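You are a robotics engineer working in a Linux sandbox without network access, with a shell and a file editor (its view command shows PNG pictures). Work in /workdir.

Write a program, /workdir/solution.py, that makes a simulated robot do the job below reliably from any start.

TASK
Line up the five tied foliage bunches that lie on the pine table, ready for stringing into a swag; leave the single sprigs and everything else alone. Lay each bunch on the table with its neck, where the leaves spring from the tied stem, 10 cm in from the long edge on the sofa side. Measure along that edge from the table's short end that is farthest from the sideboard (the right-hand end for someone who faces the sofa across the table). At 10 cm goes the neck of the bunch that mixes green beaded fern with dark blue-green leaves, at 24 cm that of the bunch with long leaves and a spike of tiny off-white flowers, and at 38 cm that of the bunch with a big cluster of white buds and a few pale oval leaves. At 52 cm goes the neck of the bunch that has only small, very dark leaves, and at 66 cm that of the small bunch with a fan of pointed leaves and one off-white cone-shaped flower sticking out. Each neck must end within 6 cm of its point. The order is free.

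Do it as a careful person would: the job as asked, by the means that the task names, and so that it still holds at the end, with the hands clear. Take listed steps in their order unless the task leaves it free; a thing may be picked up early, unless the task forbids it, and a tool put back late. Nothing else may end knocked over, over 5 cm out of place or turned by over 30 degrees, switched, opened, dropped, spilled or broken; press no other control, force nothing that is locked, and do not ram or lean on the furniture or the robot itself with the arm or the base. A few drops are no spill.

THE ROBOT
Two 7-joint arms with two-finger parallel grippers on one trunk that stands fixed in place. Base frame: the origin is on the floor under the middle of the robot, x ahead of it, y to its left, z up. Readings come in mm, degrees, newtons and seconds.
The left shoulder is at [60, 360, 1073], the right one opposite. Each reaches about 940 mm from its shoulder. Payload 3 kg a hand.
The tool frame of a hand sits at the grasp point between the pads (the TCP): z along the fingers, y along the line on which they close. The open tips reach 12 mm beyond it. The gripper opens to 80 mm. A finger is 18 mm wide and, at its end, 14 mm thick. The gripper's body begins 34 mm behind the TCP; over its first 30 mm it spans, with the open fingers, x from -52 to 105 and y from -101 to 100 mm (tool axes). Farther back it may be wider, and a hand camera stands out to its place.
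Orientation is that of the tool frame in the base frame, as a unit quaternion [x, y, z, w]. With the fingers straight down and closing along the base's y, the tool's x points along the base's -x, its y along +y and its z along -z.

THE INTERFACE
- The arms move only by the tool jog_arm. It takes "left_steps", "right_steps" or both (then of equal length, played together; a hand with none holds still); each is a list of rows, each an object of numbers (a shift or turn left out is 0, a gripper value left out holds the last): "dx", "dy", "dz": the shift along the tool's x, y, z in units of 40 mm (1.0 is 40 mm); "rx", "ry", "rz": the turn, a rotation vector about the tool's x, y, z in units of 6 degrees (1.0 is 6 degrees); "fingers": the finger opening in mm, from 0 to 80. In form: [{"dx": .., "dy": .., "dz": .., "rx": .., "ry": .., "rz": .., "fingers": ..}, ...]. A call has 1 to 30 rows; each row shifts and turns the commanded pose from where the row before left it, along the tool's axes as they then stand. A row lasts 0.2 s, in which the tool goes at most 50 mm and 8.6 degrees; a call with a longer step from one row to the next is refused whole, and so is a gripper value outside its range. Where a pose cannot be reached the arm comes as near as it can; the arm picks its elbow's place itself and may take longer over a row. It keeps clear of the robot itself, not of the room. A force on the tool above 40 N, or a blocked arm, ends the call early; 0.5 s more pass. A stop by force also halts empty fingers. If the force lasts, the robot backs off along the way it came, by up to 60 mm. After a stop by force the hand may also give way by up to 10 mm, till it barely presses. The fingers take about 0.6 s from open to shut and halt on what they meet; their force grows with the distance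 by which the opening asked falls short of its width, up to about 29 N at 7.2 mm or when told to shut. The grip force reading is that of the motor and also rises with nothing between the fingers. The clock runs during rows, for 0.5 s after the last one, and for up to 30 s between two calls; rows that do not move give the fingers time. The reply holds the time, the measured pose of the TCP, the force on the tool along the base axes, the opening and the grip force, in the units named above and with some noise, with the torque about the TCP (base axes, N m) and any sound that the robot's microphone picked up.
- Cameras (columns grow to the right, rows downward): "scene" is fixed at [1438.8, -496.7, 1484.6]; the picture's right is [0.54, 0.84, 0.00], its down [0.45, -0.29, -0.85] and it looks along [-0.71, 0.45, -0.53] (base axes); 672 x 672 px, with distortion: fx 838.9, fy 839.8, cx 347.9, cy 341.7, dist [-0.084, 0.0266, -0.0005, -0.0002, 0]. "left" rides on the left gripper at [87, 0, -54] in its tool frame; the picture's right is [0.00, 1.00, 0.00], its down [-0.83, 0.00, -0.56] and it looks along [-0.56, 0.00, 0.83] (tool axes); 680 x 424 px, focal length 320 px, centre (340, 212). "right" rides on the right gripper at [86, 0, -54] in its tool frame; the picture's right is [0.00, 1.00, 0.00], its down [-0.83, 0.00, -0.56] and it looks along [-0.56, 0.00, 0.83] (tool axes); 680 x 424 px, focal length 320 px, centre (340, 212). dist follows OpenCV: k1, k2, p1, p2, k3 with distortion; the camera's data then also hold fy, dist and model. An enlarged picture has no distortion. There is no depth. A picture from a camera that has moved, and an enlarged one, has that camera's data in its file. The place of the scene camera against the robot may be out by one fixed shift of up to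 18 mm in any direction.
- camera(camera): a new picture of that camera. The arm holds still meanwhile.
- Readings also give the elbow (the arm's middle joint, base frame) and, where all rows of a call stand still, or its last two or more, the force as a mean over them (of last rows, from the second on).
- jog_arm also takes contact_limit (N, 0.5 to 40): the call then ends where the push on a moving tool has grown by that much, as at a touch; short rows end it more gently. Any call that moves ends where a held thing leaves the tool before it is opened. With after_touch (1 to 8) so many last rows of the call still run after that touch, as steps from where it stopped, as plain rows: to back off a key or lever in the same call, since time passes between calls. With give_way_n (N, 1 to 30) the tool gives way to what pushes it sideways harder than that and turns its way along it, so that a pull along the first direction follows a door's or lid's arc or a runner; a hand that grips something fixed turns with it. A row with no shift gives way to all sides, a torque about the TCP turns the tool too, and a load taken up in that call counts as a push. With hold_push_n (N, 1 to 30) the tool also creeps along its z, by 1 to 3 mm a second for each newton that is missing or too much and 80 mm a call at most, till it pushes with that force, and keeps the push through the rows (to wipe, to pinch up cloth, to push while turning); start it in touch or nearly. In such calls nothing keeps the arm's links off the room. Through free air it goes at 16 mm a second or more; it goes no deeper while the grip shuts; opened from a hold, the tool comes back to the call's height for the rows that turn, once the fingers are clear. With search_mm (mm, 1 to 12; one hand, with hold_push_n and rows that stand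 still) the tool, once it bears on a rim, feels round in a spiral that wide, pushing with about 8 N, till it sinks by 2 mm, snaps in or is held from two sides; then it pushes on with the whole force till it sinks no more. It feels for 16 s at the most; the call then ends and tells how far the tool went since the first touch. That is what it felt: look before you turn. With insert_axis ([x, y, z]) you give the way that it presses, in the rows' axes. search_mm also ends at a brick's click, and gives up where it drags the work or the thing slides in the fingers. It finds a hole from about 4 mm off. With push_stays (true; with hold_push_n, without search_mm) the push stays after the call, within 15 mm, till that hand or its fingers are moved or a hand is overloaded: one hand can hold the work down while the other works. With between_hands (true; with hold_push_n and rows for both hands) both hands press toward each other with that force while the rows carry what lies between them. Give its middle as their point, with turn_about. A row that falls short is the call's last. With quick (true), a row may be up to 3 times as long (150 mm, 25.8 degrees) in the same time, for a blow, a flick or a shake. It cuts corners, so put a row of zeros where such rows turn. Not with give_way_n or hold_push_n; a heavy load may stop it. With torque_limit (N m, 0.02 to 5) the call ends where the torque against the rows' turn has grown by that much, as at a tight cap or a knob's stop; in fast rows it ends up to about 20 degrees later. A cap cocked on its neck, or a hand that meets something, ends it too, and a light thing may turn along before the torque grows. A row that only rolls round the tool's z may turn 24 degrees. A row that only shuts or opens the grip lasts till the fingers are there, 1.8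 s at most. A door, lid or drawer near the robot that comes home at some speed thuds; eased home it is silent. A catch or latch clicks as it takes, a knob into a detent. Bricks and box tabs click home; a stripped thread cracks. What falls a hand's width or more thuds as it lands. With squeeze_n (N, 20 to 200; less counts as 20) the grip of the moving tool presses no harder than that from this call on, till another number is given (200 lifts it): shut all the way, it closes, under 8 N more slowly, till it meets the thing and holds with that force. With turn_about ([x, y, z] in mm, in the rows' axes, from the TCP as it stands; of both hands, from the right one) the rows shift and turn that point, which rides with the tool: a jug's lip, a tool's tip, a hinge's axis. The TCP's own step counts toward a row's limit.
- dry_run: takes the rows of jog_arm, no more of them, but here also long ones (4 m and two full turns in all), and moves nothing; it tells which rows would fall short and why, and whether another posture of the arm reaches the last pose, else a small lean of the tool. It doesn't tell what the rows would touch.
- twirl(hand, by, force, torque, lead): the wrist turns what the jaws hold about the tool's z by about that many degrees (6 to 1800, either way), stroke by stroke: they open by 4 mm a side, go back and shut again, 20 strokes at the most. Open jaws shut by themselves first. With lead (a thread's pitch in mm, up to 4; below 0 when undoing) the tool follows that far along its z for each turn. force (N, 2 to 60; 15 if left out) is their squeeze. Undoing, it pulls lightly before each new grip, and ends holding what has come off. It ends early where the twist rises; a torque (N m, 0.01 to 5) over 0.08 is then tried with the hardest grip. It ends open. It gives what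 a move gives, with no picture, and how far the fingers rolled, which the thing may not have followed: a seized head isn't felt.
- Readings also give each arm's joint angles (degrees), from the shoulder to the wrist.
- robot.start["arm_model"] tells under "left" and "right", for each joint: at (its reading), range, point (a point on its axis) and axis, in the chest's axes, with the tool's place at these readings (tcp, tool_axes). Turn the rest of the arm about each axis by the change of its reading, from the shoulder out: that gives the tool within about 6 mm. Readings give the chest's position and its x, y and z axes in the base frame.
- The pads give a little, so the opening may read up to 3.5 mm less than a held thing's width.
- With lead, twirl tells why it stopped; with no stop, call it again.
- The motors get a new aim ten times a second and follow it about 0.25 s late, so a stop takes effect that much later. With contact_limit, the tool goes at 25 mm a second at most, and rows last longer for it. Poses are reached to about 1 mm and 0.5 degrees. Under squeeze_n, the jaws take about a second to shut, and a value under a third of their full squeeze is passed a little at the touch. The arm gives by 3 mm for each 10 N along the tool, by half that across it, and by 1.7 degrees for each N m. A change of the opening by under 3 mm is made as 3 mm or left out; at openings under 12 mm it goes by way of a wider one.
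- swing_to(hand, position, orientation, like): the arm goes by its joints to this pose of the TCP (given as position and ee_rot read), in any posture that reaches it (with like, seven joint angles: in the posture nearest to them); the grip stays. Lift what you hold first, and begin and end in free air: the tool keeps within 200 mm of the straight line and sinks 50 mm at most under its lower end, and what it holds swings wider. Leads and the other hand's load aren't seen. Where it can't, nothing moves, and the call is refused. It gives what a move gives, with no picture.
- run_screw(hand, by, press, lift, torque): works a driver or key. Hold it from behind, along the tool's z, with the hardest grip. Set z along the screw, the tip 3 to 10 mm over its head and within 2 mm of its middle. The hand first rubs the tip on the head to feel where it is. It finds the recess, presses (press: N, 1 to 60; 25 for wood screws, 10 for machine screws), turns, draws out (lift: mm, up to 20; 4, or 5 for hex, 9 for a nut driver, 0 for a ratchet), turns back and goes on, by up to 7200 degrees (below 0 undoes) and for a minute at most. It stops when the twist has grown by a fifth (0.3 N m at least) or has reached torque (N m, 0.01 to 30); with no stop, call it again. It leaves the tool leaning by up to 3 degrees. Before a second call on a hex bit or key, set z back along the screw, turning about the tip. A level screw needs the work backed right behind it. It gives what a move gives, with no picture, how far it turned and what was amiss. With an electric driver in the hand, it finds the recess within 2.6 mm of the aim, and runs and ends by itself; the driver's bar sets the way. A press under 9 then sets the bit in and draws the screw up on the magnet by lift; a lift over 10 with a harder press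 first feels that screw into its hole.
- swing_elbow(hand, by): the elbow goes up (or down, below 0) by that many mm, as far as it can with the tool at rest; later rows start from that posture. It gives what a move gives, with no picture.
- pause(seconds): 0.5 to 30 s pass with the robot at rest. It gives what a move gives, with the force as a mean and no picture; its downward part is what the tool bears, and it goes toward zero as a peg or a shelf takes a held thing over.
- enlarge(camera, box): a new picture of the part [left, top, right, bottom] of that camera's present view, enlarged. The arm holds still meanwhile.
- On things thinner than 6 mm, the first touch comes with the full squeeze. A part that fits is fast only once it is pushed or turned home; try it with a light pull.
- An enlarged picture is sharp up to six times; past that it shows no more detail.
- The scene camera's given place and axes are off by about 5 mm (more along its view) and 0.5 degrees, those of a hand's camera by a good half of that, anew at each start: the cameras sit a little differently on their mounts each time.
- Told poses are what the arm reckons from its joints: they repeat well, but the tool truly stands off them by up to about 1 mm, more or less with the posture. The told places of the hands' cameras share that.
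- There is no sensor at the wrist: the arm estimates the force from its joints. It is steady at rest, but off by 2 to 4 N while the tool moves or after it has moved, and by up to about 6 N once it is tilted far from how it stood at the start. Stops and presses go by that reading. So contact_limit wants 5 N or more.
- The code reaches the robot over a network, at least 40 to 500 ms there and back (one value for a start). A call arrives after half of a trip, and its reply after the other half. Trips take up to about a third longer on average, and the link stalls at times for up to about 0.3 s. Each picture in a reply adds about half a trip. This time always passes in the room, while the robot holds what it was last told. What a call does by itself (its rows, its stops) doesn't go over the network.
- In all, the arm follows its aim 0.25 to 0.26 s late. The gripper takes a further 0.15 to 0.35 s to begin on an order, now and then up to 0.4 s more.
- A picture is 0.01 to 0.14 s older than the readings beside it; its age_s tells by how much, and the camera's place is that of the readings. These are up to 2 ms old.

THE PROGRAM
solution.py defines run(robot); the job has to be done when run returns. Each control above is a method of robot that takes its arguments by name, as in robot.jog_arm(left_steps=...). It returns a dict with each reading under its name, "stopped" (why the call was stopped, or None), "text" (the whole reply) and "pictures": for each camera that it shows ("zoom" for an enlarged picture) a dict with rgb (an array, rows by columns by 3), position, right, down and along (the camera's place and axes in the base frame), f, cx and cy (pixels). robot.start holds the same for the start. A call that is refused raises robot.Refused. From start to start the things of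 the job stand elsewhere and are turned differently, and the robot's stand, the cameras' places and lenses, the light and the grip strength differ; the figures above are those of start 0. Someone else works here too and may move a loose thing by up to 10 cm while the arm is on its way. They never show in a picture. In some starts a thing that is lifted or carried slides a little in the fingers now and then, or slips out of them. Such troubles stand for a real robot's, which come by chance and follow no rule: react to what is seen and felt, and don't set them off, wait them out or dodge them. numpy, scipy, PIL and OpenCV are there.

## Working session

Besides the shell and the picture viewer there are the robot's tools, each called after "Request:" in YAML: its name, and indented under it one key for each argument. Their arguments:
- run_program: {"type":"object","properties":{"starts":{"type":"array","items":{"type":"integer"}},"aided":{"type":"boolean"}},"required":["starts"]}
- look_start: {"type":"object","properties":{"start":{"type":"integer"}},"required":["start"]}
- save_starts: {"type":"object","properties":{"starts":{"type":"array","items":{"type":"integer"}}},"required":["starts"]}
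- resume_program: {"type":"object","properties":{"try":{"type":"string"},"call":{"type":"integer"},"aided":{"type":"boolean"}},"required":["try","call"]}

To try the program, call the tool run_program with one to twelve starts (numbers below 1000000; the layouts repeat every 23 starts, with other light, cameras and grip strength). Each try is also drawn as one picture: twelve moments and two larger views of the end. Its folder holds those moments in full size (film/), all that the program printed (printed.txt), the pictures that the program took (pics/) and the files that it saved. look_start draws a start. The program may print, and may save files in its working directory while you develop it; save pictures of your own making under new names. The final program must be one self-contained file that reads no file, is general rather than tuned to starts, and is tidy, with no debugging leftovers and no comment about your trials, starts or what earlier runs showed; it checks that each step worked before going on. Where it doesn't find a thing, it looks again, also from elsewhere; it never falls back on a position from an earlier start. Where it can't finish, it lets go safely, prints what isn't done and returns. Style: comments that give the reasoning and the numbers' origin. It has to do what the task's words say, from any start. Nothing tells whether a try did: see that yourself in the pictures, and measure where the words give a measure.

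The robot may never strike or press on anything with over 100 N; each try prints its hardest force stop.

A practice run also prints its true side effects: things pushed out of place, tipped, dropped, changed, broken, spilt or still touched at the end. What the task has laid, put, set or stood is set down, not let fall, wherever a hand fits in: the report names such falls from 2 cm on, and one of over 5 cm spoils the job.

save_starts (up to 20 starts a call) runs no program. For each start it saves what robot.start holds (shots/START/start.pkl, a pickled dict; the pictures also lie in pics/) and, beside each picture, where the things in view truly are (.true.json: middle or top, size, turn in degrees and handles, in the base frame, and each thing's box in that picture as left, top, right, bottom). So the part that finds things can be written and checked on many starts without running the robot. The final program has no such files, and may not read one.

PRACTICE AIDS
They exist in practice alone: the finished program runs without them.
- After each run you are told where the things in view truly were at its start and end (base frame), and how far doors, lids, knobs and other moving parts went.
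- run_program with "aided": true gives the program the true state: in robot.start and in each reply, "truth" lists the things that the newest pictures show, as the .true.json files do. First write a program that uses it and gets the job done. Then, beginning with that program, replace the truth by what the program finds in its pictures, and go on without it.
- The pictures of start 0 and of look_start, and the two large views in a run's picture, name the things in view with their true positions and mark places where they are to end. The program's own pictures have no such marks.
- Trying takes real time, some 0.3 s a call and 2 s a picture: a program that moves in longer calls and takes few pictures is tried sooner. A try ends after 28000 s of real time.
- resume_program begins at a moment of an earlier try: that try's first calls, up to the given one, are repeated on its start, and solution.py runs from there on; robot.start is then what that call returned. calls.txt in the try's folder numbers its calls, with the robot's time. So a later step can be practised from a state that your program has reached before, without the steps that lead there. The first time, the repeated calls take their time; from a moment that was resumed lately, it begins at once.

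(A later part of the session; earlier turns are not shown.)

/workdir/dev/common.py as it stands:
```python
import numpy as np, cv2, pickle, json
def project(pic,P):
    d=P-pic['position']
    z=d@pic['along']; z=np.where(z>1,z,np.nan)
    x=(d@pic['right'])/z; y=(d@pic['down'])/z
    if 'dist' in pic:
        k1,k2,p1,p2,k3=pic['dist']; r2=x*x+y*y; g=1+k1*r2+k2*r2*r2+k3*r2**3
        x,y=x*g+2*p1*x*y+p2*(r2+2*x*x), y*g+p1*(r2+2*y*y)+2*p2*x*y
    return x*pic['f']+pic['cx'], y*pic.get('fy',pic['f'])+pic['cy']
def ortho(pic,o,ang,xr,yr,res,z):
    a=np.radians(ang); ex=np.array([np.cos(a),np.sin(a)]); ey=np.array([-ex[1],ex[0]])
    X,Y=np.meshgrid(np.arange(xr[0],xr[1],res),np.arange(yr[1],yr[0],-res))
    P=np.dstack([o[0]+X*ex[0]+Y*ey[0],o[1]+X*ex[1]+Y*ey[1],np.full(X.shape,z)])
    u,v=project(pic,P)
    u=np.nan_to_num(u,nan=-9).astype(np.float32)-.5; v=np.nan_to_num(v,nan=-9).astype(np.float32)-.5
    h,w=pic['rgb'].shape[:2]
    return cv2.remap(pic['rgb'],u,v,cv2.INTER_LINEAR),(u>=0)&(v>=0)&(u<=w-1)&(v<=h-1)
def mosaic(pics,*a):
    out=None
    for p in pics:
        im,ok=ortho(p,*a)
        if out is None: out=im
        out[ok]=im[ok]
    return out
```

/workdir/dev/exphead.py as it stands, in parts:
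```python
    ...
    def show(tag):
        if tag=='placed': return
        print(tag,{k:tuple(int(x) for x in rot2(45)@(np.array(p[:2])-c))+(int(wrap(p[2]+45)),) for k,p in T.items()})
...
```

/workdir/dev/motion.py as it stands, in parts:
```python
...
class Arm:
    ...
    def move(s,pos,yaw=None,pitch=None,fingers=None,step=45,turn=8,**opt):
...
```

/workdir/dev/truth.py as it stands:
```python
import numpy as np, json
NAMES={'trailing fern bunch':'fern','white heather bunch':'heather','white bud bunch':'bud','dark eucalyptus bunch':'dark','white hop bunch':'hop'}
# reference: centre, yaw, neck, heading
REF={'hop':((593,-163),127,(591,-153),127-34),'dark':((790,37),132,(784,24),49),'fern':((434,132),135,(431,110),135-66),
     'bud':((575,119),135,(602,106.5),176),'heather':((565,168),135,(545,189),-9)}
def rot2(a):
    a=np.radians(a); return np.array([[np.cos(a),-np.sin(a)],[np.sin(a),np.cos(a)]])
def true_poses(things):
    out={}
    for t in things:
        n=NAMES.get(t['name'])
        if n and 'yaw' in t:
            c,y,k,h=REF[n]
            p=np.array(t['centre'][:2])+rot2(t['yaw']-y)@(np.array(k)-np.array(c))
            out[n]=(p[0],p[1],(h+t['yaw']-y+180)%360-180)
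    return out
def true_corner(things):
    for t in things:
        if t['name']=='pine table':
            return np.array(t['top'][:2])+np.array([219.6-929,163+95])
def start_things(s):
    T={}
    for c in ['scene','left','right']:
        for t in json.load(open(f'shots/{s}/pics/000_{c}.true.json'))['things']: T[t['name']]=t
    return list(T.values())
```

View /workdir/dev/a.png

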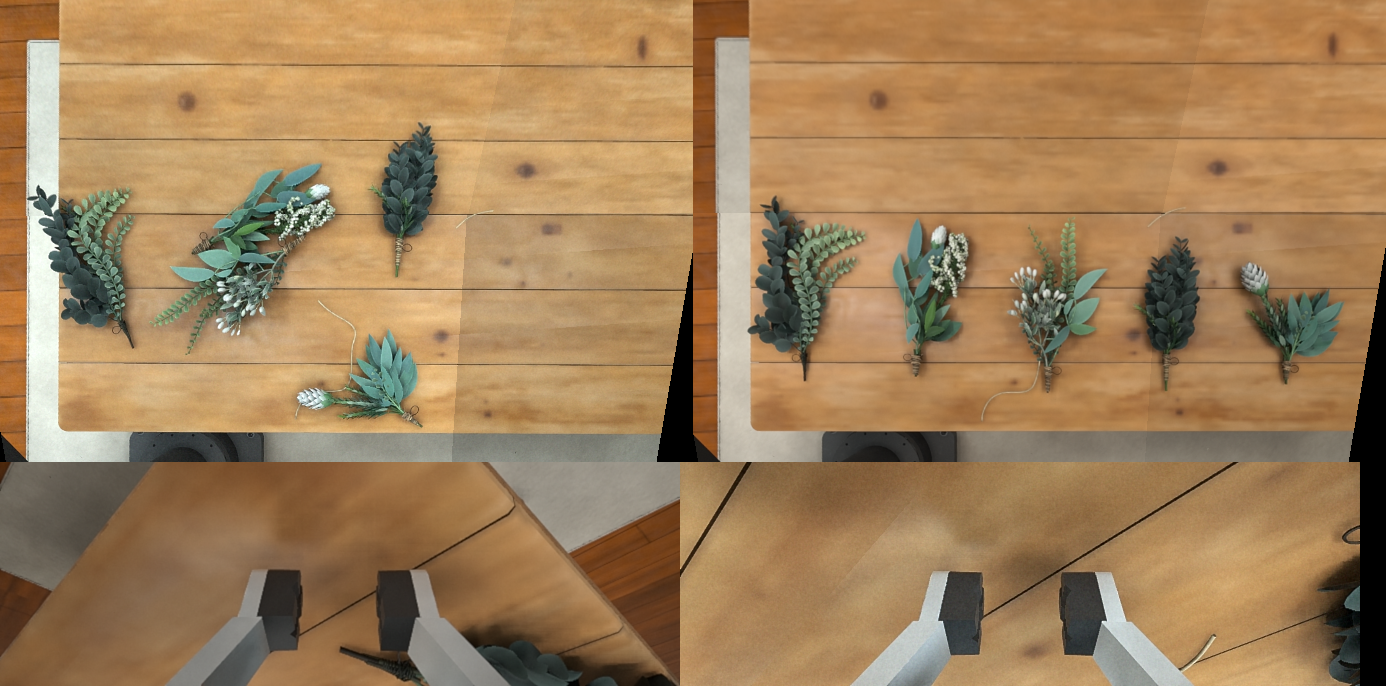

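```bash
cd /workdir
cat > dev/mktpl.py <<'E'
import pickle,sys,numpy as np,cv2
sys.path.insert(0,'dev')
from common import *; from truth import *
def pic(r): return list(r['pictures'].values())[0]
def feat(rgb):
    l=np.log(rgb.astype(np.float32)+8)
    f=np.dstack([l[...,1],l[...,1]-l[...,0],l[...,2]-l[...,1]])
    wood=(f[...,1]<-.12)&(f[...,2]<-.2)
    return f-np.median(f[wood],0)
PRO={'.':(0,0,0),'d':(-.95,.42,.28),'t':(-.15,.58,.27),'f':(-.2,.42,.08),'w':(0,.28,.25),'s':(-.5,.17,.08)}
SIG=np.array([.3,.07,.08])
def member(f):
    d=np.stack([(((f-m)/SIG)**2).sum(-1) for m in PRO.values()],-1)
    d[...,0]=(f[...,1].clip(0)/.05)**2+.5
    e=np.exp(-(d-d.min(-1,keepdims=True))/2); return e/e.sum(-1,keepdims=True)
acc={}
for run in ('012_start17','012_start14'):
    log=pickle.load(open(f'runs/{run}/log.pkl','rb'))
    for t,r in log:
        if not t.startswith('top'): continue
        n=t.split()[1]; P=true_poses(r['truth'])
        if n not in P or (run.endswith('14') and n in('heather',)): continue
        p=P[n]; im,ok=ortho(pic(r),p[:2],p[2],(-62.5,222.5),(-102.5,102.5),1,734)
        nad=np.linalg.norm(pic(r)['position'][:2]-(np.array(p[:2])+rot2(p[2])@[70,0]))
        print(run,t,round(nad),ok.mean().round(2))
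        if nad>40: continue
        acc.setdefault(n,[]).append((im,ok,member(feat(im))))
out=[];T={}
for n,L in acc.items():
    m=sum(x[2]*x[1][...,None] for x in L)/np.maximum(sum(x[1]*1. for x in L),1e-3)[...,None]
    m[sum(x[1]*1 for x in L)==0,0]=1
    c=m.reshape(41,5,57,5,6).mean((1,3)); k=np.where(c[...,0]>.6,0,1+c[...,1:].argmax(-1))
    fol=(k>0)&(k<5); _,lab=cv2.connectedComponents(cv2.dilate(fol.astype(np.uint8),np.ones((2,2))))
    main=np.bincount(lab[16:25,14:26][fol[16:25,14:26]]).argmax(); k[(lab!=main)|(k==5)]=0
    T[n]=k
    print(n); print('\n'.join('%4d '%(100-5*i)+''.join(list(PRO)[j] for j in row) for i,row in enumerate(k) if row.any()))
    out.append(L[0][0])
pickle.dump(T,open('dev/tpl.pkl','wb'))
cv2.imwrite('dev/a.png',np.hstack(out)[:,:,::-1])
E
python3 dev/mktpl.py
```

```text
012_start17 top hop 135 1 1.0
012_start17 top hop -45 23 0.87
012_start17 top dark 135 1 0.99
012_start17 top dark -45 35 0.79
012_start17 top bud 135 3 0.99
012_start17 top bud -45 44 0.67
012_start17 top fern -45 1 1.0
012_start17 top heather -45 2 1.0
012_start17 top bud 135 1 0.99
012_start17 top bud -45 32 0.82
012_start14 top hop 135 2 1.0
012_start14 top hop -45 33 0.8
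012_start14 top dark 135 1 0.99
012_start14 top dark -45 42 0.7
012_start14 top bud 135 1 0.98
012_start14 top bud -45 3 0.99
012_start14 top fern 135 1 1.0
012_start14 top fern -45 2 1.0
012_start14 top bud 135 1 0.99
012_start14 top bud -45 32 0.81
hop
  60 .................................wwwww...................
  55 ...............................wwwwwww...................
  50 .........................f....fwwwwwww...................
  45 ........................f.....ffwwwww....................
  40 .......................f.....fffwwww.....................
  35 ......................f.....fffffww......................
  30 ....................ff....fff............................
  25 ..................ffff..fwf..............................
  20 .................fttdddw.................................
  15 ................ftwtdddd.................................
  10 .................wtdtdddffwff............................
   5 ..............ff.tttdtttt................................
   0 .............fffttttttttttttt............................
  -5 ..............fffttttttttttttw...........................
 -10 ...............tttttttttttt..............................
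 -15 ...............tttttttttttt..............................
 -20 ..............ttttttttttttttt............................
 -25 ..............tttttttttttttttt...........................
 -30 ..............ttttttttttdtt..............................
 -35 ..............ttttttttttttttt............................
 -40 ..............tttttttttttttttt...........................
 -45 ..............tttttttttttttttt...........................
 -50 ...............ttttttttttttttt...........................
 -55 ...............tttttttttttttttt..........................
 -60 ................tttt.ttttttw..t..........................
 -65 ..................tt..tttttt.............................
 -70 ...................t....ttt..............................
 -75 ..........................tt.............................
dark
  45 ........................f................................
  40 .......................ff................................
  35 .......................f.................................
  30 ......................fdddd..dd..........................
  25 ...................ddddddddddddddd.......................
  20 ..............dddddddddddddddddddd.ddd...................
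  15 .............dddddddddddddddddddd.ddd....................
  10 .............ddddddddddddddddddddddddd...................
   5 .............ddddddddddddddddddddddd.d...................
   0 ............ffddddddfddddddddddddddddddd.................
  -5 .............fddddddddddddddddddddddddddd.d..............
 -10 ..............ddddddddddddddddddddddddddd.d..............
 -15 ..............ddddddddddddddddddddddddddddd..............
 -20 ..............dddddddddddddddddddddddddd..d..............
 -25 ...............ddddddddddddddddddddddd...................
 -30 ..................ddddddddddddddddd......................
 -35 .......................d.dddddd..........................
bud
  45 ..........................w..............................
  40 .........................ww.......ww.....................
  35 .........................wwww.....ww.....................
  30 .....................www..wwww.....ww....................
  25 ....................dwww.dwwwwwwww.www...................
  20 ...................wdwwwddwwwwwwttwwww...................
  15 ..................wwwddttddw..dddwwwww...................
  10 ..............w.d.wdwwwwwwwd.wwwdwwwww...................
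   5 .................wwwwwwwwwwwwwww.ww.w......f.f...........
   0 .............wwwt.ww..wwwwdwwwwwwwf.f....f.ff............
  -5 ..............ddtttdwwwwwwwwdwwwwwffff....f..............
 -10 ..............fdtttdddddwtwwwwwwffffffffff...............
 -15 ...............fttttwwdddwddwww.ffffffff.................
 -20 .................ttttddddwwwdwwwf........................
 -25 ..................ttttd.fddtdwwfff.......................
 -30 ...................tttttfttttwwffffffffffffffff..........
 -35 .....................tttttttttfffffffffffffffffff........
 -40 ....................ttttttttttttffffffffffffffffff.......
 -45 ....................ttttttttttttttfffffffffffffff........
 -50 ....................ttttttttt.ttttt......................
 -55 ....................tttttttttttttttt.....................
 -60 ....................ttt.tttttt.ttttt.....................
 -65 .....................t...ttttt..ttttt....................
 -70 ...........................ttt...tttt....................
 -75 .............................t....ttt....................
 -80 ...................................tt....................
 -85 ....................................t....................
fern
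  55 .................dd......................................
  50 .................dddddd..........wtw.....................
  45 ................ddddddd.......ddwdtw.....dddw...ddd......
  40 ...............ddddddd...dddddddddtwddddddddw..ddd.d.....
  35 ...............ddddddddddddddddddddddddddddddddddd.d.....
  30 ..............dddddddddddddddddddddddddddddddddddd.dd....
  25 .............dddddddddddddddddddddddddddddddddttdd.......
  20 .............dddddddddddddddddddddddddddddddddtdtw.......
  15 ..............dddddddddddddddddddd.d.wfddddddd.ddd.......
  10 ...............ddddddddddddddddt.f.f.fffdddddd.d.........
   5 ................dddddddddddddddtdffffffffdddddd..........
   0 ...........dd.wdtdddddddddddftfffffffffffffddd...........
  -5 ...........dddddddtdddddddtftffdfffffffffffffw...........
 -10 ................fdddddtfffffffftfffffffffffffw...........
 -15 ................wffdfdf.tftfftffffffffffffffff...........
 -20 ..................wwwftwdtft.ffff...ffffffffff...........
 -25 .....................wwtdtft.fff.fw..fffffffffw..........
 -30 .............................fffffff..fffffffff..........
 -35 ...............................fffff...ffffffff..........
 -40 ................................fffff..ffffffff..........
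 -45 .................................fffff..fffffff..........
 -50 ..................................ffff..ffffff...........
 -55 ...................................f.f...fffff...........
 -60 ....................................ff...fffff...........
 -65 ..........................................fff............
 -70 ...........................................ff............
 -75 ............................................f............
heather
  25 ...............................wtttttt...................
  20 .............................tttttttttt..................
  15 ...........................tttttttttt....................
  10 ...................f.....ttttttttt....wtt................
   5 ...............ttttt.ttttttttt..ftttttttttttt............
   0 ................ttttttttttttt....ttttttttttttttt.........
  -5 .............fffttttttttttttttt..ttttttttttttttt.........
 -10 ...............fttttttttt.tttttt.tttttttttttt............
 -15 ................fffdddtttt.tttttttttttt..................
 -20 ................ffffffffttt..tttttttwttt.................
 -25 ................tfffffffffttt.wwtttwwwttttwww............
 -30 ................ttffdfffffftt.wwdfwwttttttwwww...........
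 -35 ................ttffttttt.fffwwwwwwffttttwwwww...........
 -40 ................ttttttttt..ffwffwwwfwwfwwdwwww...........
 -45 .................ttttt..tw..ffffffwwwwwwwwww.............
 -50 .................ttttt......wwwfwwwfffffwwww.............
 -55 ...................ttt......wwwwww.fffwwwwww.............
 -60 ................................wwwwwwwwwfww.............
 -65 .................................wwwwwwwwwww.............
 -70 ......................................wwww...............
```

View /workdir/dev/a.png

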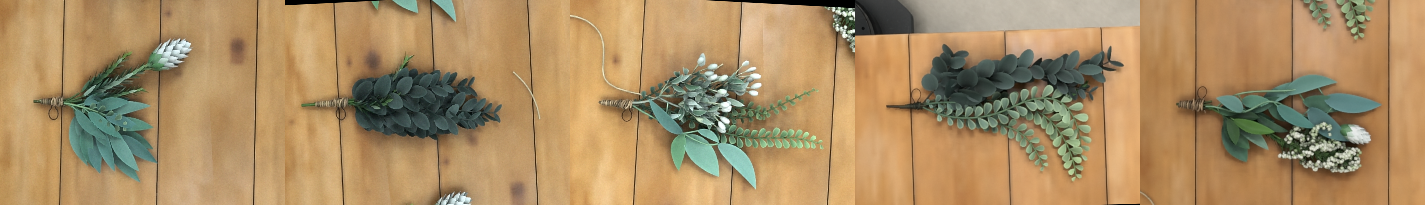

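```bash
cd /workdir && python3 - <<'E'
import re
s=open('dev/mktpl.py').read()
s=s.replace("k=np.where(c[...,0]>.6,0,1+c[...,1:].argmax(-1))","cb=np.dstack([cv2.GaussianBlur(c[...,j].astype(np.float32),(0,0),.75) for j in range(1,5)]); k=np.where(c[...,1:5].sum(-1)<.33,0,1+cb.argmax(-1))")
s=s.replace("""    print(n); print('\\n'.join('%4d '%(100-5*i)+''.join(list(PRO)[j] for j in row) for i,row in enumerate(k) if row.any()))""",
"""    k[:,:13]=0; rows=[('=' if i==20 else '.')+''.join(list(PRO)[j] for j in row[13:]).rstrip('.') for i,row in enumerate(k) if row.any()]; TX[n]='\\n'.join(rows)""")
s=s.replace("out=[];T={}","out=[];T={};TX={}").replace("pickle.dump(T,open('dev/tpl.pkl','wb'))","pickle.dump(TX,open('dev/tpl.pkl','wb'))").replace("        print(run,t,round(nad),ok.mean().round(2))\n","")
open('dev/mktpl.py','w').write(s)
E
python3 dev/mktpl.py && python3 - <<'E'
import pickle
T=pickle.load(open('/workdir/dev/tpl.pkl','rb'))
for n in T: print(n); print(T[n])
E
```

```text
hop
.....................wwwww
...................wwwwwww
..................fwwwwwww
............f.....ffwwwww
...........f.....fffwwww
..........f.....ffffwww
........ff...ffff
.......fff.ffff
.....tttdddww
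....ftttddddf
....ftttddddffff
..ffftttttttt
=fffttttttttttttt
..fftttttttttttttt
...tttttttttttt
...tttttttttttt
..ttttttttttttttt
..tttttttttttttttt
..tttttttttttttt
..ttttttttttttttt
..tttttttttttttttt
..tttttttttttttttt
...ttttttttttttttt
...tttttttttttttttt
....ttttttttttt...t
......tt..tttttt
.......t....ttt
..............tt
dark
............f
...........ff
...........f
..........dddd...dd
.......ddddddddddddddd
..dddddddddddddddddddd.ddd
.dddddddddddddddddddddddd
.ddddddddddddddddddddddddd
.ddddddddddddddddddddddd.d
=fdddddddddddddddddddddddddd
.fddddddddddddddddddddddddddd.d
..dddddddddddddddddddddddddddd
..ddddddddddddddddddddddddddddd
..dddddddddddddddddddddddddd
...ddddddddddddddddddddddd
......ddddddddddddddddd
...........d..dddd
bud
..............w
.............ww........w
.............wwww.....ww
..........ww.w.ww......ww
........wwwwwwwwwwwwwwwwww
.......wwwwwddwwwwwwwwwwww
......wwwwddddwww.wddwwwww
....d.wwwwwwwwwwwwwwwwwwww
..wwwwwwwwwwwwwwwwww.w..w........f
=wwwt.ww..wwwwwwwwwwwww........ff
.wddtttwwwwwwwwwwwwwwwffff..f.f
..ddttttddddwwwwwwwwfffffffff
...ftttttddddwwwwwwwffffffff
.....tttttdddwwwwwwwf
......ttttt.fdttwwwwff
.......ttttttttttwwfffffffffffffff
.........ttttttttttffffffffffffffff.f
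........ttttttttttttfffffffffffffffff
........ttttttttttttttffffff.ffffffff
........ttttttttt.ttttt
........tttttttttttttttt
........ttt.tttttt.ttttt
.........t...ttttt..ttttt
...............ttt...tttt
.................t....ttt
.......................tt
........................t
fern
......d
.....dddddd..........wtw
....ddddddd.......ddddtw.....dddd...ddd
...ddddddd...dddddddddddddddddddd..ddd.d
...ddddddddddddddddddddddddddddddddddddd
..dddddddddddddddddddddddddddddddddddd.d
.ddddddddddddddddddddddddddddddddddddd
.ddddddddddddddddddddddddddddddddddddd
..dddddddddddddddddddddd.ddddddddd..dd
...ddddddddddddddddddfffffffdddddd
....ddddddddddddddddfffffffffdddddd
=dddddddddddddddddfffffffffffffddd
.ddddddddddddddfffffffffffffffffff
....ffdddddfffffffffffffffffffffff
....fffdffffffffffffffffffffffffff
......wwffffttfffffff...ffffffffff
.........wwtttfffffffff..ffffffffff
.................fffffff..fffffffff
...................fffff...ffffffff
....................fffff..ffffffff
.....................fffff..fffffff
......................ffff..ffffff
.......................fff...fffff
........................ff...fffff
..............................fff
...............................f
heather
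...................ttttttt
.................tttttttttt
...............tttttttttt
........ftt.ttttttttt...t.ttt
...ttttttttttttttt..ttttttttttttt
=f..ttttttttttttt...tttttttttttttttt
.fffttttttttttttttt..ttttttttttttttt
...fttttttttt.tttttt.tttttttttttt
....ffffffttttttttttttttttt
....ffffffffttt..ttttttttttt
....tfffffffffttt.wttttwwtttttwww
....ttfffffffffftwwwwwwwtttttwwwww
....ttffttttt.ff.wwwwwwwfttttwwwww
....ttttttttt..fffffwwwwwwwwwwwwww
.....ttttt..tt..fffffwwwwwwwwwww
......tttt......wwwfwwwfffwwwwww
.......ttt......wwwwwwwfffwwwwww
....................wwwwwwwwwwww
.....................wwwwwwwwwww
..........................wwww
```

```bash
cd /workdir && cat > dev/v2.py <<'E'
import pickle,sys,numpy as np,cv2
sys.path.insert(0,'dev')
from common import *; from truth import *
def pic(r): return list(r['pictures'].values())[0]
rows={}
for run in ('012_start17','012_start14','011_start9','011_start6'):
    for t,r in pickle.load(open(f'runs/{run}/log.pkl','rb')):
        if not t.startswith('pre') and not (t.startswith('post') and run=='012_start17'): continue
        n=t.split()[1]; P=true_poses(r['truth'])
        p=P[n]; im,ok=ortho(pic(r),p[:2],p[2],(-65,25),(-30,30),1/3,724)
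        for x in range(-60,21,10): im[:6,int((x+65)*3)]=255 if x else (255,0,0)
        rows.setdefault(n,[]).append(im)
cv2.imwrite('dev/a.png',np.vstack([np.hstack(v[:5]) for v in rows.values()])[:,:,::-1])
E
python3 dev/v2.py
```

```text
(no output)
```

View /workdir/dev/a.png

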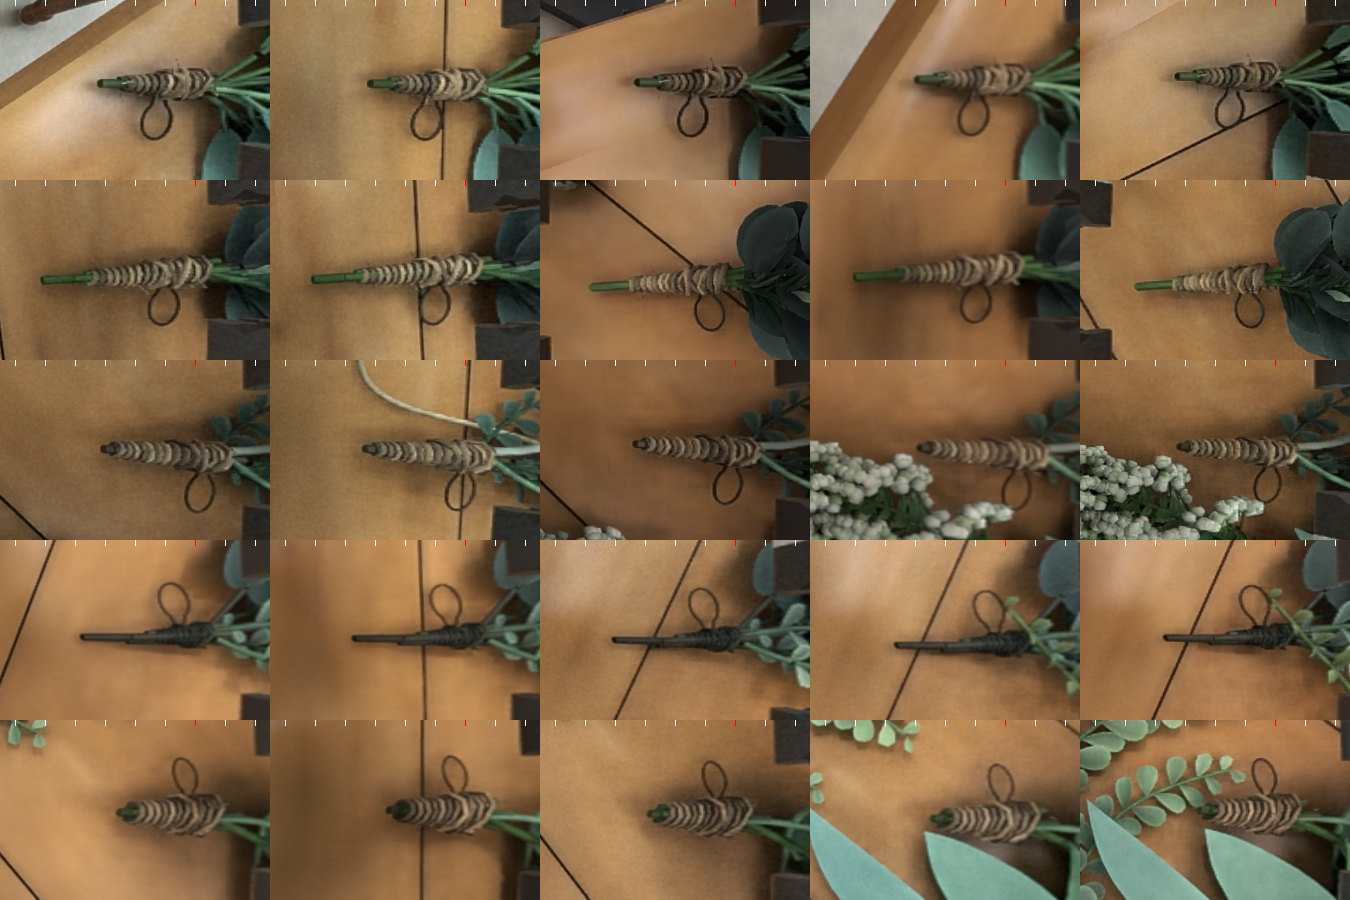

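```bash
mkdir -p /workdir/dev/parts && cd /workdir && cat > dev/parts/1_head.py <<'E'
"""Line up five tied foliage bunches along the sofa edge of the pine table.

The program finds the table's corner with a hand camera and then repeats one cycle: survey
the table, recognise each bunch by its outline and colours, and make one move. A move carries
a bunch by its stem to its point, or prepares that: it clears leaves away from a stem, draws
a far bunch into reach, or sets a bunch down between the two arms. Since every cycle starts
from a new survey, a bunch that slipped or was shifted by someone is simply taken again, and
the last survey is the check of the whole job.

Lengths are in mm and angles in degrees. Table coordinates (u, v) start at the corner named in
the task: u runs along the sofa edge and v inward. In a bunch's own frame the neck is the
origin, x points into the leaves and y to their left.
"""
from collections import Counter, namedtuple
from itertools import product

import cv2
import numpy as np
from scipy.spatial import cKDTree
from scipy.spatial.transform import Rotation

# The task: necks 100 mm in from the edge, each within 60 mm of its point.
LINE_IN = 100
TOLERANCE = 60
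SETTLED = 25        # A neck this near is left alone; that leaves over half for measuring error.
UPRIGHT = 90        # With the leaves pointing inward the five fit side by side, untouched.

# The gripper, from its description.
TIP_BEYOND = 12     # The fingertips reach this far past the TCP.
FINGER_WIDTH = 18
FINGER_THICKNESS = 14
CAMERA_MOUNT = (87, 0, -54)
CAMERA_TILT = 34    # A tool pitched by this much looks straight down.
FINGER_ROW = 280    # Above this row of a hand's picture no finger shows.

OPENING = 24        # Twice the thickest tied stem, yet narrow enough for a crowded one.
SLIDE_IN = 4        # The fingers land this far behind the grip, so as to miss the wire loop.
CLOSE_UP = 42       # Fingertip height for the last look: just over the highest leaves (35).
CARRY = 45          # Clears the other bunches, and a bunch that slips falls under 50 mm.
HOVER = 120
TOUCH_FORCE = 7     # A little over the error of the force reading (5 N).
MAX_MOVES = 40      # Five carries and a few preparations are needed; the rest is for mishaps.

# Colours as (brightness, greenness, blueness) against the pine; see colour_code. They are the
# means measured on the foliage: dark, teal, fern green and white.
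LEAF_COLOURS = {'d': (-0.95, 0.42, 0.28), 't': (-0.15, 0.58, 0.27),
                'f': (-0.20, 0.42, 0.08), 'w': (0.00, 0.28, 0.25)}
COLOUR_SPREAD = (0.30, 0.07, 0.08)
CELL = 5            # One letter of a bunch's drawing.
LEAF_HEIGHT = 13    # The level at which foliage is mapped: its mean height.
STEM_HEIGHT = 3


class Trouble(Exception):
    """A step did not work out. The next survey shows how things stand."""


# ---------------------------------------------------------------- geometry

def wrap(angle):
    return (angle + 180) % 360 - 180


def turn(angle):
    cos, sin = np.cos(np.radians(angle)), np.sin(np.radians(angle))
    return np.array([[cos, -sin], [sin, cos]])


def bearing(vector):
    return np.degrees(np.arctan2(vector[1], vector[0]))


def grid(low, high, step):
    """Points that fill a rectangle, as rows (y) by columns (x) by 2."""
    return np.dstack(np.meshgrid(*(np.arange(a, b + step / 2, step) for a, b in zip(low, high))))


def patch(low, high, step=4):
    return grid(low, high, step).reshape(-1, 2)


class Crowd:
    """Points on the table that something else should keep away from."""

    def __init__(self, *groups):
        self.tree = cKDTree(np.vstack([[[1e5, 1e5]], *groups]))

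    def gaps(self, points):
        return self.tree.query(points)[0]

    def hits(self, points, margin):
        return int(np.isfinite(self.tree.query(points, distance_upper_bound=margin)[0]).sum())


class Pose(namedtuple('Pose', 'neck heading side')):
    """How a bunch lies. Side is 1 as drawn below, and -1 when it has rolled over."""

    def place(self, points):
        """Table coordinates of points given in the bunch's own frame."""
        return self.neck + (np.asarray(points, float) * [1, self.side]) @ turn(self.heading).T


class Table:
    def __init__(self, corner, angle, top):
        self.corner, self.angle, self.top = corner, angle, top

    def point(self, uv, height=0.0):
        """Base coordinates of table points, at a height above the top."""
        xy = self.corner + np.asarray(uv, float) @ turn(self.angle).T
        return np.concatenate([xy, np.full(xy.shape[:-1] + (1,), self.top + height)], axis=-1)

    def coordinates(self, position):
        return (position[:2] - self.corner) @ turn(self.angle)


# ---------------------------------------------------------------- the five bunches

# Points that are looked up in layers of evidence, and the weight of each.
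Pattern = namedtuple('Pattern', 'points layers weights')


class Bunch:
    """What one bunch looks like, and how it is held.

    goal: u of its point. height: mean height of its leaves. stem: length behind the neck.
    tie: width of the twine wrap at the neck. loop: (x, y, height) of the middle of its wire
    loop. grip: how far behind the neck the pads are just clear of that loop, and width: how
    thick the stem is there. drawing: the leaves from above, one letter of LEAF_COLOURS for
    each CELL, with '=' at the neck.
    """

    def __init__(self, name, goal, height, stem, tie, loop, grip, width, drawing):
        self.name, self.goal, self.height = name, np.array([goal, LINE_IN], float), height
        self.stem, self.tie, self.loop, self.grip, self.width = stem, tie, loop, grip, width
        self.foliage = self.read_drawing(drawing.split())
        self.leaves = self.foliage.points[self.foliage.layers < len(LEAF_COLOURS)]
        self.body = np.vstack([self.leaves, patch((-stem, 0), (0, 0), CELL)])
        # What the two open fingers cover as they land and slide in.
        reach = np.array([FINGER_WIDTH / 2, OPENING / 2 + FINGER_THICKNESS])
        self.finger_room = patch(-reach - [grip + SLIDE_IN, 0], reach - [grip, 0])

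    @staticmethod
    def read_drawing(lines):
        """The leaves, each on the layer of its colour, and a rim of bare table round them."""
        bare, pad = len(LEAF_COLOURS), 3
        kinds = np.full((len(lines) + 2 * pad, max(map(len, lines)) + 2 * pad), bare)
        for row, line in enumerate(lines):
            for col, letter in enumerate(line):
                if letter in LEAF_COLOURS:
                    kinds[row + pad, col + pad] = list(LEAF_COLOURS).index(letter)
        leafy = (kinds < bare).astype(np.uint8)
        rows, cols = np.nonzero(cv2.dilate(leafy, np.ones((5, 5))))
        neck_row = next(row for row, line in enumerate(lines) if line[0] == '=')
        points = np.column_stack([cols - pad, neck_row + pad - rows]) * float(CELL)
        # The rim counts for little, since in a heap a neighbour lies there.
        weights = np.where(leafy[rows, cols], 1.0, 0.3) / leafy.sum()
        return Pattern(points, kinds[rows, cols], weights)

    def goal_pose(self, side=1):
        return Pose(self.goal, UPRIGHT, side)


E
cat > dev/mkbunch.py <<'E'
import pickle
T=pickle.load(open('dev/tpl.pkl','rb'))
spec=[('fern','fern bunch','goal=100, height=9, stem=36, tie=8, loop=(-5, 11, 3), grip=23, width=4.5'),
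('heather','heather bunch','goal=240, height=11, stem=28, tie=13, loop=(-3, 12, 4), grip=20, width=9'),
('bud','white bud bunch','goal=380, height=17, stem=34, tie=10, loop=(-7, -12, 10), grip=22, width=4.5'),
('dark','dark leaf bunch','goal=520, height=19, stem=50, tie=10, loop=(-9, -11, 3), grip=27, width=6'),
('hop','cone flower bunch','goal=660, height=10, stem=31, tie=10, loop=(-11, -12, 2), grip=25, width=4.5')]
s='BUNCHES = [\n'
for n,name,args in spec:
    s+="    Bunch('%s',\n          %s, drawing=\"\"\"\n"%(name,args)+''.join('          '+l+'\n' for l in T[n].split('\n'))+'          """),\n'
open('dev/parts/2_bunches.py','w').write(s+']\n\n\n')
E
python3 dev/mkbunch.py
cat > dev/parts/3_vision.py <<'E'
# ---------------------------------------------------------------- seeing

def colour_code(rgb):
    """Brightness, greenness and blueness of each pixel, as logarithms against the pine's.

    Taking the table in the same picture as the reference cancels exposure and colour cast, and
    the two colour ratios hardly change in a shadow or on the dark joints between planks.
    """
    red, green, blue = np.log(rgb.astype(np.float32) + 8).transpose(2, 0, 1)
    code = np.dstack([green, green - red, blue - green])
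    # Pine is warm (greenness about -0.25), the floor is redder and the rug is grey.
    pine = (code[..., 1] > -0.42) & (code[..., 1] < -0.08) & (code[..., 2] < -0.15)
    if pine.mean() < 0.02:
        raise Trouble('the table is not in the picture')
    return code - np.median(code[pine], axis=0)


def project(picture, points):
    """Column, row and depth of base-frame points in a picture."""
    rays = points - picture['position']
    depth = np.maximum(rays @ picture['along'], 1.0)
    return (picture['cx'] + picture['f'] * (rays @ picture['right']) / depth,
            picture['cy'] + picture['f'] * (rays @ picture['down']) / depth, depth)


def rectify(picture, points):
    """The colour code at a grid of base-frame points, and which of them the picture shows."""
    cols, rows, _ = project(picture, points)
    height, width = picture['rgb'].shape[:2]
    shown = (cols > 1) & (cols < width - 1) & (rows > 1) & (rows < height - 1)
    # OpenCV counts from the middle of the first pixel, the camera data from its corner.
    cols, rows = (np.clip(x - 0.5, -1, width).astype(np.float32) for x in (cols, rows))
    return cv2.remap(colour_code(picture['rgb']), cols, rows, cv2.INTER_LINEAR), shown


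def disc(diameter):
    return cv2.getStructuringElement(cv2.MORPH_ELLIPSE, (diameter, diameter))


def blur(image, sigma):
    return cv2.GaussianBlur(image.astype(np.float32), (0, 0), sigma)


def sight_corner(picture):
    """The ray to the table's corner and the direction of its sofa edge, or None.

    The robot stands at the corner that the task measures from. Going along the sofa edge from
    there the table lies on the left, which tells that edge from the short end.
    """
    code = cv2.blur(colour_code(picture['rgb'])[:FINGER_ROW], (3, 3))
    pine = (np.abs(code[..., 1]) < 0.11) & (np.abs(code[..., 2]) < 0.2) & (code[..., 0] > -0.8)
    pine = cv2.morphologyEx(pine.astype(np.uint8), cv2.MORPH_OPEN, disc(7))
    pine = cv2.morphologyEx(pine, cv2.MORPH_CLOSE, disc(5))
    contours = cv2.findContours(pine, cv2.RETR_EXTERNAL, cv2.CHAIN_APPROX_NONE)[0]
    if not contours:
        return None
    outline = max(contours, key=cv2.contourArea)[:, 0]
    outline = outline[((outline > 3) & (outline < np.array(pine.shape[::-1]) - 4)).all(axis=1)]
    if len(outline) < 200:
        return None
    # The outline on a level plane, f below the camera: one unit is about one pixel.
    rays = (np.outer(outline[:, 0] + 0.5 - picture['cx'], picture['right'])
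            + np.outer(outline[:, 1] + 0.5 - picture['cy'], picture['down'])
            + picture['f'] * picture['along'])
    flat = rays[:, :2] * (picture['f'] / -rays[:, 2:])

    def edges(angle):
        """How well two square edges at this angle fit the outline, and where they meet."""
        uv = flat @ turn(angle)
        corner = np.percentile(uv, 6, axis=0)
        return np.exp(-(uv - corner) ** 2 / 2).sum(axis=0), corner

    angle = max(np.arange(-180, 180, 0.2), key=lambda a: edges(a)[0].prod())
    support, corner = edges(angle)
    if support.min() < 40:      # Each edge should show over a hand's width at least.
        return None
    return np.append(turn(angle) @ corner / picture['f'], -1), angle


def triangulate_table(sightings):
    """The table from two sightings of its corner, or None if they don't agree."""
    (eye_a, ray_a, angle_a), (eye_b, ray_b, angle_b) = sightings
    depths = np.linalg.lstsq(np.column_stack([ray_a, -ray_b]), eye_b - eye_a, rcond=None)[0]
    ends = np.array([eye_a + depths[0] * ray_a, eye_b + depths[1] * ray_b])
    if np.linalg.norm(ends[0] - ends[1]) > 8 or abs(wrap(angle_a - angle_b)) > 2:
        return None
    corner = ends.mean(axis=0)
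    return Table(corner[:2], angle_a + wrap(angle_b - angle_a) / 2, corner[2])


def fingertip_pixel(picture):
    """Where the middle between the two fingertips' front edges shows over bare pine."""
    left, top, right, bottom = 220, 265, 460, 350
    code = cv2.blur(colour_code(picture['rgb']), (3, 3))[top:bottom, left:right]
    grey = (code[..., 1] + code[..., 2] > 0.3).astype(np.uint8)     # Fingers have about 0.6.
    grey = cv2.morphologyEx(grey, cv2.MORPH_OPEN, np.ones((9, 9)))
    tips = []
    middle = grey.shape[1] // 2
    for start, half in ((0, grey[:, :middle]), (middle, grey[:, middle:])):
        edge = np.argmax(half.sum(axis=1) > 25)     # A fingertip is about 45 px wide.
        cols = np.nonzero(half[edge + 3:edge + 15])[1]
        if edge == 0 or not 30 < len(cols) / 12 < 65:
            return None
        tips.append((left + start + cols.mean() + 0.5, top + edge))
    return np.mean(tips, axis=0)


class Evidence:
    """Layers of scores on a grid over the table, against which patterns are fitted."""

    def __init__(self, layers, low, step):
        self.layers, self.low, self.step = np.array(layers, np.float32), np.array(low), step

    def cells(self, points):
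        cols, rows = np.moveaxis(np.rint((points - self.low) / self.step).astype(int), -1, 0)
        return rows.clip(0, self.layers.shape[1] - 1), cols.clip(0, self.layers.shape[2] - 1)

    def rate(self, pattern, necks, heading, side):
        """The pattern's score for each of the necks."""
        rows, cols = self.cells(necks[:, None] + Pose(0, heading, side).place(pattern.points))
        return self.layers[pattern.layers, rows, cols] @ pattern.weights

    def refine(self, pattern, pose, shift, turns):
        """The best score and pose within a shift of the given pose and with one of the turns."""
        necks = pose.neck + patch((-shift, -shift), (shift, shift), self.step)
        scores = np.array([self.rate(pattern, necks, pose.heading + t, pose.side) for t in turns])
        t, n = np.unravel_index(scores.argmax(), scores.shape)
        return scores[t, n], Pose(necks[n], wrap(pose.heading + turns[t]), pose.side)


class Survey:
    """The bunches (poses) and the other loose things (litter) that some pictures show."""

    LOW, HIGH = (-60, -60), (900, 660)      # All of the table that an arm can reach.
    FINE = 1.25                             # About one pixel; twine still shows at that.
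    FOUND = 0.3                             # A bunch scores 0.5 to 0.9, a wrong one under 0.2.

    def __init__(self, table, pictures):
        """Where pictures overlap, the earlier one counts."""
        self.uv = grid(self.LOW, self.HIGH, self.FINE)
        self.code = np.zeros(self.uv.shape[:2] + (3,), np.float32)
        self.seen = np.zeros(self.uv.shape[:2], bool)
        for picture in reversed(pictures):
            code, shown = rectify(picture, table.point(self.uv, LEAF_HEIGHT))
            self.code[shown] = code[shown]
            self.seen |= shown
        # Beyond the edges the grey rug would pass for white flowers.
        self.seen &= (self.uv > 15).all(axis=-1)
        self.scores = {}
        self.poses = self.find_bunches()
        self.litter = self.find_litter()

    def leaf_evidence(self):
        """A layer for each leaf colour: 1 on that colour, -1 on pine; and one for pine."""
        code = blur(self.code, 0.7)
        leafy = np.clip((code[..., 1] - 0.1) / 0.12, 0, 1)      # Pine stays under 0.1.
        misfit = np.array([(((code - colour) / COLOUR_SPREAD) ** 2).sum(axis=-1)
                           for colour in LEAF_COLOURS.values()])
        share = np.exp((misfit.min(axis=0) - misfit) / 4)
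        layers = [*(leafy * share / share.sum(axis=0) - (1 - leafy)), 1 - 2 * leafy]
        return Evidence([blur(layer * self.seen, 1.5)[::2, ::2] for layer in layers],
                        self.LOW, 2 * self.FINE)

    def rough_poses(self, evidence, bunch):
        """The most promising poses from a search in steps of 10 mm and 10 degrees."""
        points, layers, weights = (part[::5] for part in bunch.foliage)
        middle = bunch.leaves.mean(axis=0)
        leafy = blur(evidence.layers[-1] < 0, 6)[::4, ::4] > 0.25
        spots = self.uv[::8, ::8][leafy]
        found = []
        for heading, side in product(range(-180, 180, 10), (1, -1)) if len(spots) else ():
            necks = spots - Pose(0, heading, side).place(middle)
            scores = evidence.rate(Pattern(points, layers, weights), necks, heading, side)
            found += [(scores[n], Pose(necks[n], heading, side)) for n in scores.argsort()[-2:]]
        distinct = []
        for _, pose in sorted(found, key=lambda item: -item[0]):
            if not any(pose.side == other.side and abs(wrap(pose.heading - other.heading)) < 25
                       and np.linalg.norm(pose.neck - other.neck) < 40 for other in distinct):
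                distinct.append(pose)
        return distinct[:8]

    def find_bunches(self):
        """Fit all five. Whichever explains the most foliage takes it away from the others."""
        evidence = self.leaf_evidence()
        options = []
        for bunch in BUNCHES:
            for pose in self.rough_poses(evidence, bunch):
                pose = evidence.refine(bunch.foliage, pose, 12.5, range(-9, 10, 3))[1]
                options.append((bunch, evidence.refine(bunch.foliage, pose, 5, range(-2, 3))[1]))
        poses = {}
        while options:
            scores = [evidence.rate(bunch.foliage, pose.neck[None], *pose[1:])[0]
                      for bunch, pose in options]
            best = max(range(len(options)), key=lambda n: scores[n] * len(options[n][0].leaves))
            bunch, pose = options[best]
            options = [option for option in options if option[0] is not bunch]
            self.scores[bunch] = scores[best]
            if scores[best] > self.FOUND:
                poses[bunch] = pose
                taken = np.zeros(evidence.layers.shape[1:], np.uint8)
                taken[evidence.cells(pose.place(bunch.leaves))] = 1
                evidence.layers[:, cv2.dilate(taken, disc(3)) > 0] = 0
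        return poses

    def find_litter(self):
        """Points on whatever is neither pine nor a bunch: twine, sprigs, tools."""
        green = blur(self.code[..., 1], 0.8)
        thin = cv2.morphologyEx(green, cv2.MORPH_TOPHAT, disc(7)) > 0.045
        marked = (thin | (np.abs(green) > 0.2)) & self.seen
        bunches = Crowd(*(pose.place(bunch.body) for bunch, pose in self.poses.items()))
        marked[marked] = bunches.gaps(self.uv[marked]) > 14
        _, labels, stats, _ = cv2.connectedComponentsWithStats(marked.astype(np.uint8))
        long_enough = np.hypot(stats[:, 2], stats[:, 3]) * self.FINE > 12       # Not just grain.
        return self.uv[marked & long_enough[labels]][::3]


def stem_pattern(bunch):
    """Layer 0: the stem with nothing beside it or past its tip. Layer 1: the wire loop."""
    along = np.arange(1 - bunch.stem, -3.0)
    flank = np.interp(along, (-bunch.stem, 0), (3, bunch.tie)) / 2 + 3
    tip = patch((-bunch.stem + 0.5, -0.5), (-bunch.stem + 3.5, 0.5), 1)
    angles = np.radians(np.arange(-120, 121, 10))       # The part that stands off the stem.
    ring = np.column_stack([4.8 * np.sin(angles), 5.8 * np.cos(angles) * np.sign(bunch.loop[1])])
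    parts = [(np.column_stack([along, 0 * along]), 0, 0.3),
             (np.column_stack([along, flank]), 0, -0.15),
             (np.column_stack([along, -flank]), 0, -0.15),
             (tip, 0, 0.3), (tip - [5, 0], 0, -0.3),
             (bunch.loop[:2] + ring, 1, 0.6), (bunch.loop[:2] + ring * 0.45, 1, -0.6)]
    return Pattern(np.vstack([points for points, _, _ in parts]),
                   np.concatenate([[layer] * len(points) for points, layer, _ in parts]),
                   np.concatenate([[weight / len(points)] * len(points)
                                   for points, _, weight in parts]))


def fit_stem(table, picture, bunch, pose):
    """Score and pose of the bunch from its stem and loop in a close-up, near the given pose."""
    step, low = 0.5, pose.neck - 80
    uv = grid(low, pose.neck + 80, step)

    def darker(code, width):
        """By how much things narrower than this are darker than what lies round them."""
        return cv2.morphologyEx(blur(code[..., 0], 0.8), cv2.MORPH_BLACKHAT,
                                disc(int(width / step) | 1))

    code = rectify(picture, table.point(uv, STEM_HEIGHT))[0]
    stem = np.maximum((darker(code, 15) - 0.15) / 0.3, (blur(code[..., 1], 1) - 0.05) / 0.1)
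    wire = darker(rectify(picture, table.point(uv, bunch.loop[2]))[0], 3) / 0.25
    evidence = Evidence([blur(layer.clip(0, 1), 1.2) for layer in (stem, wire)], low, step)
    return evidence.refine(stem_pattern(bunch), pose, 15, range(-6, 7, 2))


E
cat > dev/ev.py <<'E'
import pickle,sys,time,glob,numpy as np,cv2
sys.path.insert(0,'dev')
from truth import *
exec(''.join(open(f).read() for f in sorted(glob.glob('dev/parts/[0-9]*.py'))))
NM=dict(zip(('fern','heather','bud','dark','hop'),BUNCHES))
def pic(r): return list(r['pictures'].values())[0]
def load(run): return pickle.load(open(f'runs/{run}/log.pkl','rb'))
def ttable(log): return Table(true_corner(log[0][1]['truth']),-45,720)
def tpose(t,p): return Pose(t.coordinates(np.array(p)),wrap(p[2]-t.angle),1)
E
cat > dev/t1.py <<'E'
exec(open('dev/ev.py').read())
for s in (17,9,14,6):
    log=load(f'011_start{s}'); D=dict(log); t=ttable(log); S=[]
    for k in ('table 0','table 1'):
        p=pic(D[k]); r=sight_corner(p); S.append((p['position'],*r))
    q=triangulate_table(S); print(s,(q.corner-t.corner).round(1),round(q.angle,2),round(q.top,1),[round(x[2],1) for x in S])
for run in ('012_start17','012_start14','011_start9','011_start6'):
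    log=load(run); D=dict(log); t=ttable(log)
    for k in 'abdeg':
        tags=[x for x in D if x.startswith('survey '+k)]; T={}
        for x in tags: T.update(true_poses(D[x]['truth']))
        t0=time.time(); sv=Survey(t,[pic(D[x]) for x in tags]); o=[]
        for n,b in NM.items():
            if b in sv.poses and n in T:
                p=sv.poses[b]; q=tpose(t,T[n]); e=(p.neck-q.neck)@turn(q.heading); o.append('%s %.2f(%3d%3d%3d%s)'%(n[:2],sv.scores[b],*e.round(),wrap(p.heading-q.heading),'' if p.side>0 else 'M'))
            else: o.append('%s MISS %.2f'%(n[:2],sv.scores.get(b,0)))
        print(run[4:],k,' '.join(o),len(sv.litter),'%.1fs'%(time.time()-t0))
E
python3 dev/t1.py
```

```text
17 [ 4.9 -7. ] -44.9 722.0 [np.float64(-44.8), np.float64(-45.0)]
9 [  2.  -11.6] -45.0 716.9 [np.float64(-45.0), np.float64(-45.0)]
14 [-3.6 -8.2] -45.4 714.2 [np.float64(-45.4), np.float64(-45.4)]
6 [-3.  -7.7] -45.2 707.9 [np.float64(-45.2), np.float64(-45.2)]
start17 a fe 0.48( -2  1  0) he 0.67( -2  5 -2) bu 0.53(  2  0 -1) da 0.75( -3  3 -2) ho 0.83(  1 -3  2) 140 2.9s
start17 b fe 0.52( -4  1 -1) he 0.63( -3  2 -1) bu 0.53(  0  1 -1) da 0.75( -3  3 -2) ho 0.86(  1  2  0) 103 2.9s
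start17 d fe 0.52( -4  1 -1) he 0.60(  0  5 -3) bu 0.53(  0 -1  0) da 0.79( -1  4 -1) ho 0.80( -1  5 -2) 204 3.0s
start17 e fe 0.53( -4  1 -1) he 0.62(  0  5 -3) bu 0.59(  0  1  0) da 0.79( -3  3 -1) ho 0.79( -1  5 -2) 101 2.7s
start17 g fe 0.53( -3  3  0) he 0.71( -1  1  0) bu 0.59(  2  3 -1) da 0.79( -1  4  0) ho 0.76(  2  7 -2) 96 3.1s
start14 a fe 0.49( -7 -1 -1) he 0.65( -2 -1 -1) bu 0.44( -1  4  0) da 0.76( -4 -4 -2) ho 0.71( -2  2  0) 715 2.7s
start14 b fe 0.55( -5  1 -1) he 0.62( -4  1 -1) bu 0.41(  1  3  0) da 0.78( -4  0 -2) ho 0.72(  0 -1  2) 586 2.8s
start14 d fe 0.54( -5  1 -1) he 0.59( -4  0 -2) bu 0.40(  1  4 -1) da 0.80( -1  2  1) ho 0.80(  1  8 -2) 672 3.1s
start14 e fe 0.58( -5  3 -2) he 0.61( -2 -1 -2) bu 0.55( -2  1  0) da 0.79( -1  2  1) ho 0.79(  1  8 -2) 552 3.0s
start14 g fe 0.55( -3 -5 -2) he 0.69( -5 -3  0) bu 0.56( -2 -1 -1) da 0.79( -6  1 -1) ho 0.78( -4  3 -2) 701 3.2s
start9 a fe 0.50( -4 -3 -1) he 0.66(  2  2 -1) bu 0.44( -4  1  0) da 0.78(  0 -3 -1) ho 0.87(  0 -3  1) 3996 3.8s
start9 b fe 0.54( -5  1 -1) he 0.62( -5  0  0) bu 0.42(  1  3  0) da 0.77( -5  2 -2) ho 0.88( -1  0  1) 3691 3.4s
start9 d fe 0.54( -5  1 -1) he 0.62( -5  0  0) bu 0.42(  1  3  0) da 0.78( -2 -1  0) ho 0.80(  0  4 -2) 3823 3.0s
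start9 e fe 0.55( -5  1 -1) he 0.63( -4 -1  0) bu 0.42(  0  2  0) da 0.78( -2 -1  0) ho 0.80(  0  4 -2) 3830 3.7s
start9 g fe 0.56(  0 -3  0) he 0.64(  1  3 -2) bu 0.42( -3 -2  0) da 0.79(  1 -3 -1) ho 0.78(  3  1 -2) 4077 4.0s
start6 a fe 0.50( -4 -3  0) he 0.63( -1  0 -1) bu 0.42( -2  3  0) da 0.76( -2  0 -2) ho 0.85(  0 -1  0) 4536 3.3s
start6 b fe 0.53( -5  1 -1) he 0.59( -7  1 -1) bu 0.38(  2 -1  1) da 0.75(307-34-175M) ho 0.84(  6  3  0) 4351 3.0s
start6 d fe 0.53( -4  4 -1) he 0.58( -6  1 -2) bu 0.40(  3  1  0) da 0.76(409 53169M) ho 0.76(  1 17 -3) 4426 3.7s
start6 e fe 0.54( -4  4 -1) he 0.60( -8  2 -1) bu 0.39(  2 -1  0) da 0.74(409 53169M) ho 0.76(  1 17 -3) 4392 2.7s
start6 g fe 0.49( -5 -2 -1) he 0.63( -2  2 -3) bu 0.39( -3  4 -1) da 0.75(442 38171M) ho 0.78(  1  7 -3) 4342 3.2s
```

```bash
cd /workdir && cat > dev/t2.py <<'E'
exec(open('dev/ev.py').read())
def draw(sv):
    im=np.clip(np.dstack([(sv.code[...,0]+1.3)*130]*3)+sv.code[...,1:2]*[-200,150,-100],0,255).astype(np.uint8); im[~sv.seen]//=3
    px=lambda p:np.rint((p-sv.LOW)/sv.FINE).astype(int)
    for b,p in sv.poses.items():
        for q in px(p.place(b.body)): cv2.circle(im,tuple(map(int,q)),0,(255,255,0))
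    for q in px(sv.litter): cv2.circle(im,tuple(map(int,q)),1,(255,0,0))
    return im[::-1]
if __name__=='__main__':
    ims=[]
    for run,k in (('012_start14','a'),('012_start14','b'),('012_start17','b'),('012_start17','d')):
        log=load(run); D=dict(log); t=ttable(log)
        ims.append(draw(Survey(t,[pic(D[x]) for x in D if x.startswith('survey '+k)]))[100:])
    cv2.imwrite('dev/a.png',np.vstack([np.hstack(ims[:2]),np.hstack(ims[2:])])[:,:,::-1])
E
python3 dev/t2.py
```

```text
(no output)
```

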